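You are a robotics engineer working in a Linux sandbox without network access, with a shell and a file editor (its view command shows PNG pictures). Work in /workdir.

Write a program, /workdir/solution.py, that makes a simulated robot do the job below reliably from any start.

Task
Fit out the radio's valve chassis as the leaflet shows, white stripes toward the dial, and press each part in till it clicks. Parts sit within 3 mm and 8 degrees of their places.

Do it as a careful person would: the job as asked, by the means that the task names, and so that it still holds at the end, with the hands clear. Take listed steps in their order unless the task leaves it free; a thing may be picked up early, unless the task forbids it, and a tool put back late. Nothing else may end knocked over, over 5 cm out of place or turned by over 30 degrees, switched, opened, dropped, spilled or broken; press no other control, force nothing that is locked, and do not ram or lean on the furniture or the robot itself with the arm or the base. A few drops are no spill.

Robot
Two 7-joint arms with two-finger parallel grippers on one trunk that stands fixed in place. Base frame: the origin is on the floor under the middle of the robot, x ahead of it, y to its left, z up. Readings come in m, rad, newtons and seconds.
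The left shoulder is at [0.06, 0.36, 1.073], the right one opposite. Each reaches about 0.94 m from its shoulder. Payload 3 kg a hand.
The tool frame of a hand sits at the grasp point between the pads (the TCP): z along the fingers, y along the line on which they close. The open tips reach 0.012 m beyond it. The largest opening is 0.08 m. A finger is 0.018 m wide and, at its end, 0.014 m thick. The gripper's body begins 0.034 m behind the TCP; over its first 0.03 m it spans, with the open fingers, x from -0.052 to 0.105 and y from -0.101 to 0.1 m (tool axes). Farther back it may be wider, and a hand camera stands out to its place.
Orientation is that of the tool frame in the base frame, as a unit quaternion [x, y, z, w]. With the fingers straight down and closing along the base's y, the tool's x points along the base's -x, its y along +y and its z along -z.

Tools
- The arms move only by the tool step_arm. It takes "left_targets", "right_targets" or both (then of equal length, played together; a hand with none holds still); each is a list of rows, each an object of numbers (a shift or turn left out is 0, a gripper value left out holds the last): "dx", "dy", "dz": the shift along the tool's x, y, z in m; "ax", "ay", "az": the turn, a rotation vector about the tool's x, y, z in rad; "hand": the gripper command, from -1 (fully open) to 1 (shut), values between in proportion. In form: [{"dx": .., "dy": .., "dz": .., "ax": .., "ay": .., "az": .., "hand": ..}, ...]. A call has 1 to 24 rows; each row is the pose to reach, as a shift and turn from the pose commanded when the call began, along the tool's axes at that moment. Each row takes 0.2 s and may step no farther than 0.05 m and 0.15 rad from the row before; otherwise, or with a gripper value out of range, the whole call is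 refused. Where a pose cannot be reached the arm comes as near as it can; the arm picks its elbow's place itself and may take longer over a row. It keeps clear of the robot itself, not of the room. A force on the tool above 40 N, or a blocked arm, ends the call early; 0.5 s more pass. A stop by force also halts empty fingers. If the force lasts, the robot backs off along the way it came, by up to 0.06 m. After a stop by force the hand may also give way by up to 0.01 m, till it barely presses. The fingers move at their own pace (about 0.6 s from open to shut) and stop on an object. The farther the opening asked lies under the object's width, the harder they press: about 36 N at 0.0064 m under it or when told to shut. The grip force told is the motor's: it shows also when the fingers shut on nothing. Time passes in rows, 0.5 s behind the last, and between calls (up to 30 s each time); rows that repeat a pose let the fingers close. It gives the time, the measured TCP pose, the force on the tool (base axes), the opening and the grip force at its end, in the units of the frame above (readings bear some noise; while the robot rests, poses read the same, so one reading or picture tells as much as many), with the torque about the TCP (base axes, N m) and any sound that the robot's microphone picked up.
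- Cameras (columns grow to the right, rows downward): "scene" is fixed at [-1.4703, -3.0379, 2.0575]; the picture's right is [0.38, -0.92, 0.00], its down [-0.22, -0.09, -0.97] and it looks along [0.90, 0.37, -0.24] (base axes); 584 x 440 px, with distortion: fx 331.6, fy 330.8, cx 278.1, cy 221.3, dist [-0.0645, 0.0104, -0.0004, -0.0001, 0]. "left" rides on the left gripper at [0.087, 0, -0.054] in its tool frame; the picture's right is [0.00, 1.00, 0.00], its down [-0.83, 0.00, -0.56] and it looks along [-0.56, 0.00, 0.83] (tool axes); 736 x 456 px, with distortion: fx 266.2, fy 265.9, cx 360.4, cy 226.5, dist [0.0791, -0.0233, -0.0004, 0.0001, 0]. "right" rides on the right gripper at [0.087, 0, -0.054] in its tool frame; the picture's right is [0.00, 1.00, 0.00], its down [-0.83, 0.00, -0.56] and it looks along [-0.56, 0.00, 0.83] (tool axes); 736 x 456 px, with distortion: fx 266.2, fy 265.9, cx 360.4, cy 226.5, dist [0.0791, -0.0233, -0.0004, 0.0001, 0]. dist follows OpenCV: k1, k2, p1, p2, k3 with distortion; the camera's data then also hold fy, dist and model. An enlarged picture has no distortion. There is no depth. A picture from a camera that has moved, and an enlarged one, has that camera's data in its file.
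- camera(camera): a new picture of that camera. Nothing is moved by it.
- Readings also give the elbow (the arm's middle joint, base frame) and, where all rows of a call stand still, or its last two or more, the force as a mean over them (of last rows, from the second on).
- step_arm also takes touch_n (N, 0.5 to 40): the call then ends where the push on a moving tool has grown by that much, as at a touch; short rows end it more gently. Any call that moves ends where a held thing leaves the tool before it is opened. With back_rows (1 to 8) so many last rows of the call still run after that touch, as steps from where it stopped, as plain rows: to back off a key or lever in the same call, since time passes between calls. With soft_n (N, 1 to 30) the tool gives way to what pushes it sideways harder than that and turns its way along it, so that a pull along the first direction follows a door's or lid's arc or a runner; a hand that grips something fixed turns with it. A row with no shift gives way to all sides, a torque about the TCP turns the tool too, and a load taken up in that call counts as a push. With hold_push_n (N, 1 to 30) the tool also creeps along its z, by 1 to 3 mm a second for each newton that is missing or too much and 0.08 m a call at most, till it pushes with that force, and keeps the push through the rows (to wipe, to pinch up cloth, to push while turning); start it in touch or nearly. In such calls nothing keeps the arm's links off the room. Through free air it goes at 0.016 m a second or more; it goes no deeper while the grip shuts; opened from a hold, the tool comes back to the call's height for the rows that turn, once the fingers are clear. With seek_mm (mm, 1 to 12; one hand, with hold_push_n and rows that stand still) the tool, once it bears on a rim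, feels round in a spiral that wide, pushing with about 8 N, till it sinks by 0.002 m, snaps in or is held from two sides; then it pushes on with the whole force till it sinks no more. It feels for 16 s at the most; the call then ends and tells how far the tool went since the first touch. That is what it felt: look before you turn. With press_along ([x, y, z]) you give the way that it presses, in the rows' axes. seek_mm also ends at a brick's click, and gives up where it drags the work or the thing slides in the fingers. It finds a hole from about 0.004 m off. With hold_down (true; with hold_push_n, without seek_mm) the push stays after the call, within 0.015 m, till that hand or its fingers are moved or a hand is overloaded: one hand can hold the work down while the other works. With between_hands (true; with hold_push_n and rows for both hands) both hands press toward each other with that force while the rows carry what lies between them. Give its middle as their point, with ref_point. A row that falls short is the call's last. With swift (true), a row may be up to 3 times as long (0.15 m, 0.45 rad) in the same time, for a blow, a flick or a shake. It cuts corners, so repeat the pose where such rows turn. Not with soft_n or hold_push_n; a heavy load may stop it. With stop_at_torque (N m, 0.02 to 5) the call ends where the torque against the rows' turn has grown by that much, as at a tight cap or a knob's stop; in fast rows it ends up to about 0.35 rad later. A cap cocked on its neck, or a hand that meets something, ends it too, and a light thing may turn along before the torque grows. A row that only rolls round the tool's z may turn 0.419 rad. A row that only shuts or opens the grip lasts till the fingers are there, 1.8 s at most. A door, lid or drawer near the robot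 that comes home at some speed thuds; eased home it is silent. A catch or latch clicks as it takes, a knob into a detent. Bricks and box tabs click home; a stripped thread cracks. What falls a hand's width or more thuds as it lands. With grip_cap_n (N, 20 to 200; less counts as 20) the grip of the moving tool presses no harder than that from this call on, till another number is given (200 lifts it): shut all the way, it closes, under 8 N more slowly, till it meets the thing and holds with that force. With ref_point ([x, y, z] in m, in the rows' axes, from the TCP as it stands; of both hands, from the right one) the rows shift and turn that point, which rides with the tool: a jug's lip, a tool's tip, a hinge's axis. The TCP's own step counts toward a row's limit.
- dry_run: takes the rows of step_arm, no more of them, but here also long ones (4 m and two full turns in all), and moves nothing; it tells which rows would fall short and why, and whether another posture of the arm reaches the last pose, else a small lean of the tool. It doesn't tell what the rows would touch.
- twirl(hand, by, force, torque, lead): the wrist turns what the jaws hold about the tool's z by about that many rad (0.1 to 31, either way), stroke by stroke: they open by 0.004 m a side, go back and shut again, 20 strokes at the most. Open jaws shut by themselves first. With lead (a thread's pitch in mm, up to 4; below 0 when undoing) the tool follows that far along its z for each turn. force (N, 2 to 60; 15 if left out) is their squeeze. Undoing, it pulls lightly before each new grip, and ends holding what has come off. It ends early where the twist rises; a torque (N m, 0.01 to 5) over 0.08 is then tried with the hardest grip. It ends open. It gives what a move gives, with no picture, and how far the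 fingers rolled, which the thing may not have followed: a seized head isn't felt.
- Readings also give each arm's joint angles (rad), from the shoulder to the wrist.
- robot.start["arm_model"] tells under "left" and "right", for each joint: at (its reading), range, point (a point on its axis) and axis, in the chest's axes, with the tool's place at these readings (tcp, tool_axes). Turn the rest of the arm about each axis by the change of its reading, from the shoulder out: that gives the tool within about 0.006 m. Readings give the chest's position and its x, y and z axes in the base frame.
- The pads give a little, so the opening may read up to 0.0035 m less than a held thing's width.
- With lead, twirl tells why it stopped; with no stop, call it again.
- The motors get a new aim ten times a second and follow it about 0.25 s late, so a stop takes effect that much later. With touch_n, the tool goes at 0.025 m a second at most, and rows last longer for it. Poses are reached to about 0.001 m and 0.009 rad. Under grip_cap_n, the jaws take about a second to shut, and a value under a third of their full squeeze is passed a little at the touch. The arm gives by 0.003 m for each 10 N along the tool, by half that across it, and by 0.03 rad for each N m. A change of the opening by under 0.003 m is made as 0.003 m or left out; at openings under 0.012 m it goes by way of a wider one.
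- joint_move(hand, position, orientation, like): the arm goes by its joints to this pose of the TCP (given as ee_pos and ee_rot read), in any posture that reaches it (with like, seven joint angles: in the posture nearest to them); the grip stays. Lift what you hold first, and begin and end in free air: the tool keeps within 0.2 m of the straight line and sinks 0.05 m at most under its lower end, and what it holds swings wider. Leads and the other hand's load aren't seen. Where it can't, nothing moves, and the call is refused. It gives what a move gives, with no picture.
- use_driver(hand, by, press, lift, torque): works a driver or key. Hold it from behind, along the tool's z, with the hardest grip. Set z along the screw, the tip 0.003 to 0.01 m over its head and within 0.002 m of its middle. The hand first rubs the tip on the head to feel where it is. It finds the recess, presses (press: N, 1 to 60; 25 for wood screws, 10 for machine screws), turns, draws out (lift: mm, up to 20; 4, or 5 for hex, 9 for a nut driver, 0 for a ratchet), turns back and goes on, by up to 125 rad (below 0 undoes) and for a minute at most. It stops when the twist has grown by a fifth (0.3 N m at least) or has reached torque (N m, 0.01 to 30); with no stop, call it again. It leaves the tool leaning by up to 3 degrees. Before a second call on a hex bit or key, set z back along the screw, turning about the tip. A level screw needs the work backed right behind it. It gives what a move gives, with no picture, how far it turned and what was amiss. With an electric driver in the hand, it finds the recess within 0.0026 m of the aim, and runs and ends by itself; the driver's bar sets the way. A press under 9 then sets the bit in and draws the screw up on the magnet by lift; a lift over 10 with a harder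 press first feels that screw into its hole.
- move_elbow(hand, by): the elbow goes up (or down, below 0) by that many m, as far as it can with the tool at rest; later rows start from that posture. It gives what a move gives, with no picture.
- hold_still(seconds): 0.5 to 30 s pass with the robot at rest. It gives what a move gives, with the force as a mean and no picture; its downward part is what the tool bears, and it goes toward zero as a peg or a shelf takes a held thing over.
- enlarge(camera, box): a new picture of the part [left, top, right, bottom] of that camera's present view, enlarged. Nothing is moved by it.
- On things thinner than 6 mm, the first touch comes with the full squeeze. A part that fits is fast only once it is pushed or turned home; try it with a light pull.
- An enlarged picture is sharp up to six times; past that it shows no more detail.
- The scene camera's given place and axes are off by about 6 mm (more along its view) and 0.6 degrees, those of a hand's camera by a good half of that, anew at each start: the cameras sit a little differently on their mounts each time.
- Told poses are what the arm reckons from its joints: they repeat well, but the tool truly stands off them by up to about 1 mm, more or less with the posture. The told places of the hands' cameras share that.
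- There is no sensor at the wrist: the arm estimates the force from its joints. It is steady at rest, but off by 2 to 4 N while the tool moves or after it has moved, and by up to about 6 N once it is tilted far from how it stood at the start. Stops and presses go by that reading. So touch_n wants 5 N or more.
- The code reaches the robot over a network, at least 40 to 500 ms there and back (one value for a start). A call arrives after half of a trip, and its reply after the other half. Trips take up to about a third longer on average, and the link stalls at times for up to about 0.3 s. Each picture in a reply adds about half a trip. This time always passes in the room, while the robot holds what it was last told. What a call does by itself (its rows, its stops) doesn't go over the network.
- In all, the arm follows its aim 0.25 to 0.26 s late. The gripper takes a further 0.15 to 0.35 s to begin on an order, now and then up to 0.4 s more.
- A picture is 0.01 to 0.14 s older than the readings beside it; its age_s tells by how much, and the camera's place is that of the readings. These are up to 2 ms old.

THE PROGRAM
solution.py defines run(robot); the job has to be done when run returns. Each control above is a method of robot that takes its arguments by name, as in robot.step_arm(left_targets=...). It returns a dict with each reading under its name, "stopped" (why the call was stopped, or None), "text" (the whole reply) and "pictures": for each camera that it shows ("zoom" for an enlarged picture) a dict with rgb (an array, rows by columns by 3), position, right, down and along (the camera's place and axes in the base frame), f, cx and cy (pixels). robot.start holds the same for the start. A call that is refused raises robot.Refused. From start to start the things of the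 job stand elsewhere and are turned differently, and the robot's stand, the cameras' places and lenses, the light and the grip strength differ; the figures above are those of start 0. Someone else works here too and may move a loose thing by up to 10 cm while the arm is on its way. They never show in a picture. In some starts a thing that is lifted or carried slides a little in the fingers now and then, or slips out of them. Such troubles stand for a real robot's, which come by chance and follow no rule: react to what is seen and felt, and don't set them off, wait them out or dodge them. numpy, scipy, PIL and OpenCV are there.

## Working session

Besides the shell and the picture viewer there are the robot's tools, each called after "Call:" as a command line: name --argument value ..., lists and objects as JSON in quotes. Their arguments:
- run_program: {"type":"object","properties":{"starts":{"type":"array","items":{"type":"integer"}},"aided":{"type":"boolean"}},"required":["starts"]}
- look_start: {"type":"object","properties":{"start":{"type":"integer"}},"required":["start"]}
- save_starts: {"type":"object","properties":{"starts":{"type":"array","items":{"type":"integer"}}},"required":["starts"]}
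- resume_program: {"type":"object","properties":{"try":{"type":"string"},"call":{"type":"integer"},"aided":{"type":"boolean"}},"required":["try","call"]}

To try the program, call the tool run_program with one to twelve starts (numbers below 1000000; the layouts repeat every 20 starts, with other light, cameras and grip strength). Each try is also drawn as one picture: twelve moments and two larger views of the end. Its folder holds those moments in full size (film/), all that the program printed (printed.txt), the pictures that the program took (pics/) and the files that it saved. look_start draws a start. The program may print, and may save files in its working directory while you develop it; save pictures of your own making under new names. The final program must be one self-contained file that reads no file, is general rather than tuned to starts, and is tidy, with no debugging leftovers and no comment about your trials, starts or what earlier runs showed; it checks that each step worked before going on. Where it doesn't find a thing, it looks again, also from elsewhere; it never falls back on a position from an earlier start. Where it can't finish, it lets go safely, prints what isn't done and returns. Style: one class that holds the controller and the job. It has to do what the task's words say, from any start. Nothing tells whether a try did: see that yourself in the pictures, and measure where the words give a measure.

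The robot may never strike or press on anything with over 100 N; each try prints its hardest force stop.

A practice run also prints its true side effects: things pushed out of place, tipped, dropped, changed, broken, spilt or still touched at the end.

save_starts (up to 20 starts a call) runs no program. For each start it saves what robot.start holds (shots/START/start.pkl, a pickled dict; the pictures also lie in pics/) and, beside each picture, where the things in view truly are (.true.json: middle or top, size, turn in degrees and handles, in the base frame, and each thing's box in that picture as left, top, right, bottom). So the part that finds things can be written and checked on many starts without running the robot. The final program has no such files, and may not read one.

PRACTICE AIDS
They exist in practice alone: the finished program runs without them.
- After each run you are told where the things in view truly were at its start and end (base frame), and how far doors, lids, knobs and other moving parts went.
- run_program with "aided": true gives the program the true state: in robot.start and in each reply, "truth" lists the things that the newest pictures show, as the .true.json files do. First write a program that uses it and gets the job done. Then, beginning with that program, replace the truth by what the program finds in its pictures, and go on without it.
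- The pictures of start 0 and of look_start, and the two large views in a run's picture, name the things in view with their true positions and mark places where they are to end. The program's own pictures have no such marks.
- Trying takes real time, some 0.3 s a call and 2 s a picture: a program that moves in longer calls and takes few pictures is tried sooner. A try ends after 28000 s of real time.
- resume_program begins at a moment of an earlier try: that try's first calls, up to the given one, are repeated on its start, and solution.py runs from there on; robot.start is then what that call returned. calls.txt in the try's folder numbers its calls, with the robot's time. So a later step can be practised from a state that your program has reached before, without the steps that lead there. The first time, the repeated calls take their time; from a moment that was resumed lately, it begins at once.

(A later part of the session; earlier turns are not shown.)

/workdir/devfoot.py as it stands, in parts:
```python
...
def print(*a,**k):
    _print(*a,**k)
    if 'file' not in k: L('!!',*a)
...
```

View /tmp/a.png

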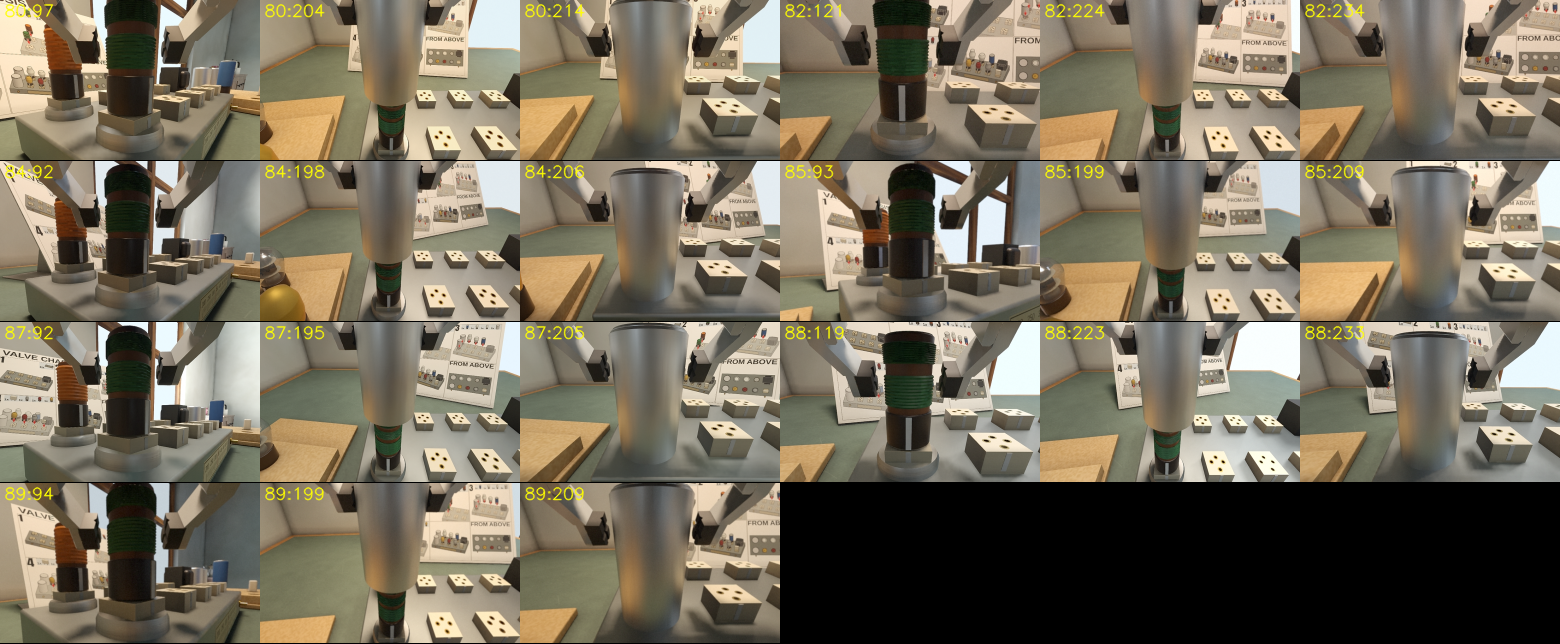

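```bash
cd /workdir; cat > solution.py <<'E'
def run(robot):
    print(robot.start['stopped'])
    print([line for line in robot.start['text'].split('\n') if 'heard' in line or 'force' in line or 'ee_pos' in line])
E
```

```text
(no output)
```

Call:
resume_program --try "039_start81" --call 291

```text
start 81: the program ran to its end; ended at 522 s after 0 calls; force stops 1, the hardest at 40 N; side effects: radio fuse is still touched; picture: runs/040_start81/film.png
truly, at the start (base frame, m): valve chassis middle [0.781, 0.133, 0.79], turned -90.0 degrees; gold radio valve middle [0.688, 0.37, 0.805], turned -116.0 degrees; red radio valve middle [0.689, 0.502, 0.8], turned -71.0 degrees; grey radio valve middle [0.688, 0.436, 0.808], turned -81.0 degrees; tall clear radio valve middle [0.762, 0.501, 0.818], turned -61.0 degrees; round clear radio valve middle [0.761, 0.435, 0.806], turned -106.0 degrees; green coil middle [0.696, -0.274, 0.797], turned -63.0 degrees; orange coil middle [0.691, -0.142, 0.797], turned -108.0 degrees; blue capacitor middle [0.764, -0.14, 0.806], turned -73.0 degrees; white fuse plug middle [0.693, -0.208, 0.78], turned -88.0 degrees; screening can middle [0.839, -0.163, 0.798], turned -88.0 degrees; screening can middle [0.842, -0.243, 0.798], turned -88.0 degrees; coil board middle [0.766, -0.206, 0.756], turned -88.0 degrees; valve board middle [0.761, 0.435, 0.756], turned -91.0 degrees
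truly, at the end (base frame, m): valve chassis middle [0.781, 0.133, 0.79], turned -90.0 degrees; gold radio valve middle [0.688, 0.37, 0.805], turned -116.0 degrees; red radio valve middle [0.689, 0.502, 0.8], turned -71.0 degrees; grey radio valve middle [0.688, 0.436, 0.808], turned -81.0 degrees; tall clear radio valve middle [0.829, 0.2, 0.85], turned -90.0 degrees; round clear radio valve middle [0.829, 0.132, 0.838], turned -90.0 degrees; green coil middle [0.745, 0.269, 0.829], turned -90.0 degrees; orange coil middle [0.829, 0.268, 0.829], turned -90.0 degrees; blue capacitor middle [0.829, 0.064, 0.838], turned -90.0 degrees; white fuse plug middle [0.745, -0.003, 0.812], turned -90.0 degrees; screening can middle [0.829, 0.268, 0.831], turned -90.0 degrees; screening can middle [0.745, 0.269, 0.831], turned -90.0 degrees; coil board middle [0.766, -0.206, 0.756], turned -88.0 degrees; radio leaflet middle [1.063, 0.158, 0.873], turned -75.0 degrees; valve board middle [0.761, 0.435, 0.756], turned -91.0 degrees
stopped in row 11 (right hand): the force on the tool passed its limit at 40 N (the readings are from after the stop); the commanded pose is now the measured one
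['left_ee_pos: [0.4196, 0.44, 1.0502]', 'left_ft_force: [-1.0, -0.7, -0.2]', 'left_finger_force: 0.1', 'right_ee_pos: [0.7457, -0.0033, 0.8273]', 'right_ft_force: [-6.9, 0.9, 2.2]', 'right_finger_force: 43.0', 'heard: snap', 'stopped in row 11 (right hand): the force on the tool passed its limit at 40 N (the readings are from after the stop); the commanded pose is now the measured one']
```

```bash
cd /workdir && cp main_v7.py solution.py && md5sum solution.py
```

```text
826de5a91603b1556ada47668efc9542  solution.py
```

```bash
cd /workdir && cmp solution.py runs/039_start80/solution.py && echo identical && python -m py_compile solution.py && grep -n -i -E "open\(|pickle|truth|debug|DEV|aided|start [0-9]" solution.py; grep -c "^class " solution.py; grep -n "print(" solution.py
```

```text
identical
1
1279:            print(f'{name}: {trouble}')
1328:                print(f'Starting over: {trouble}')
1331:        print('Not fitted: ' + ', '.join(missing) if missing else 'All parts are fitted.')
```

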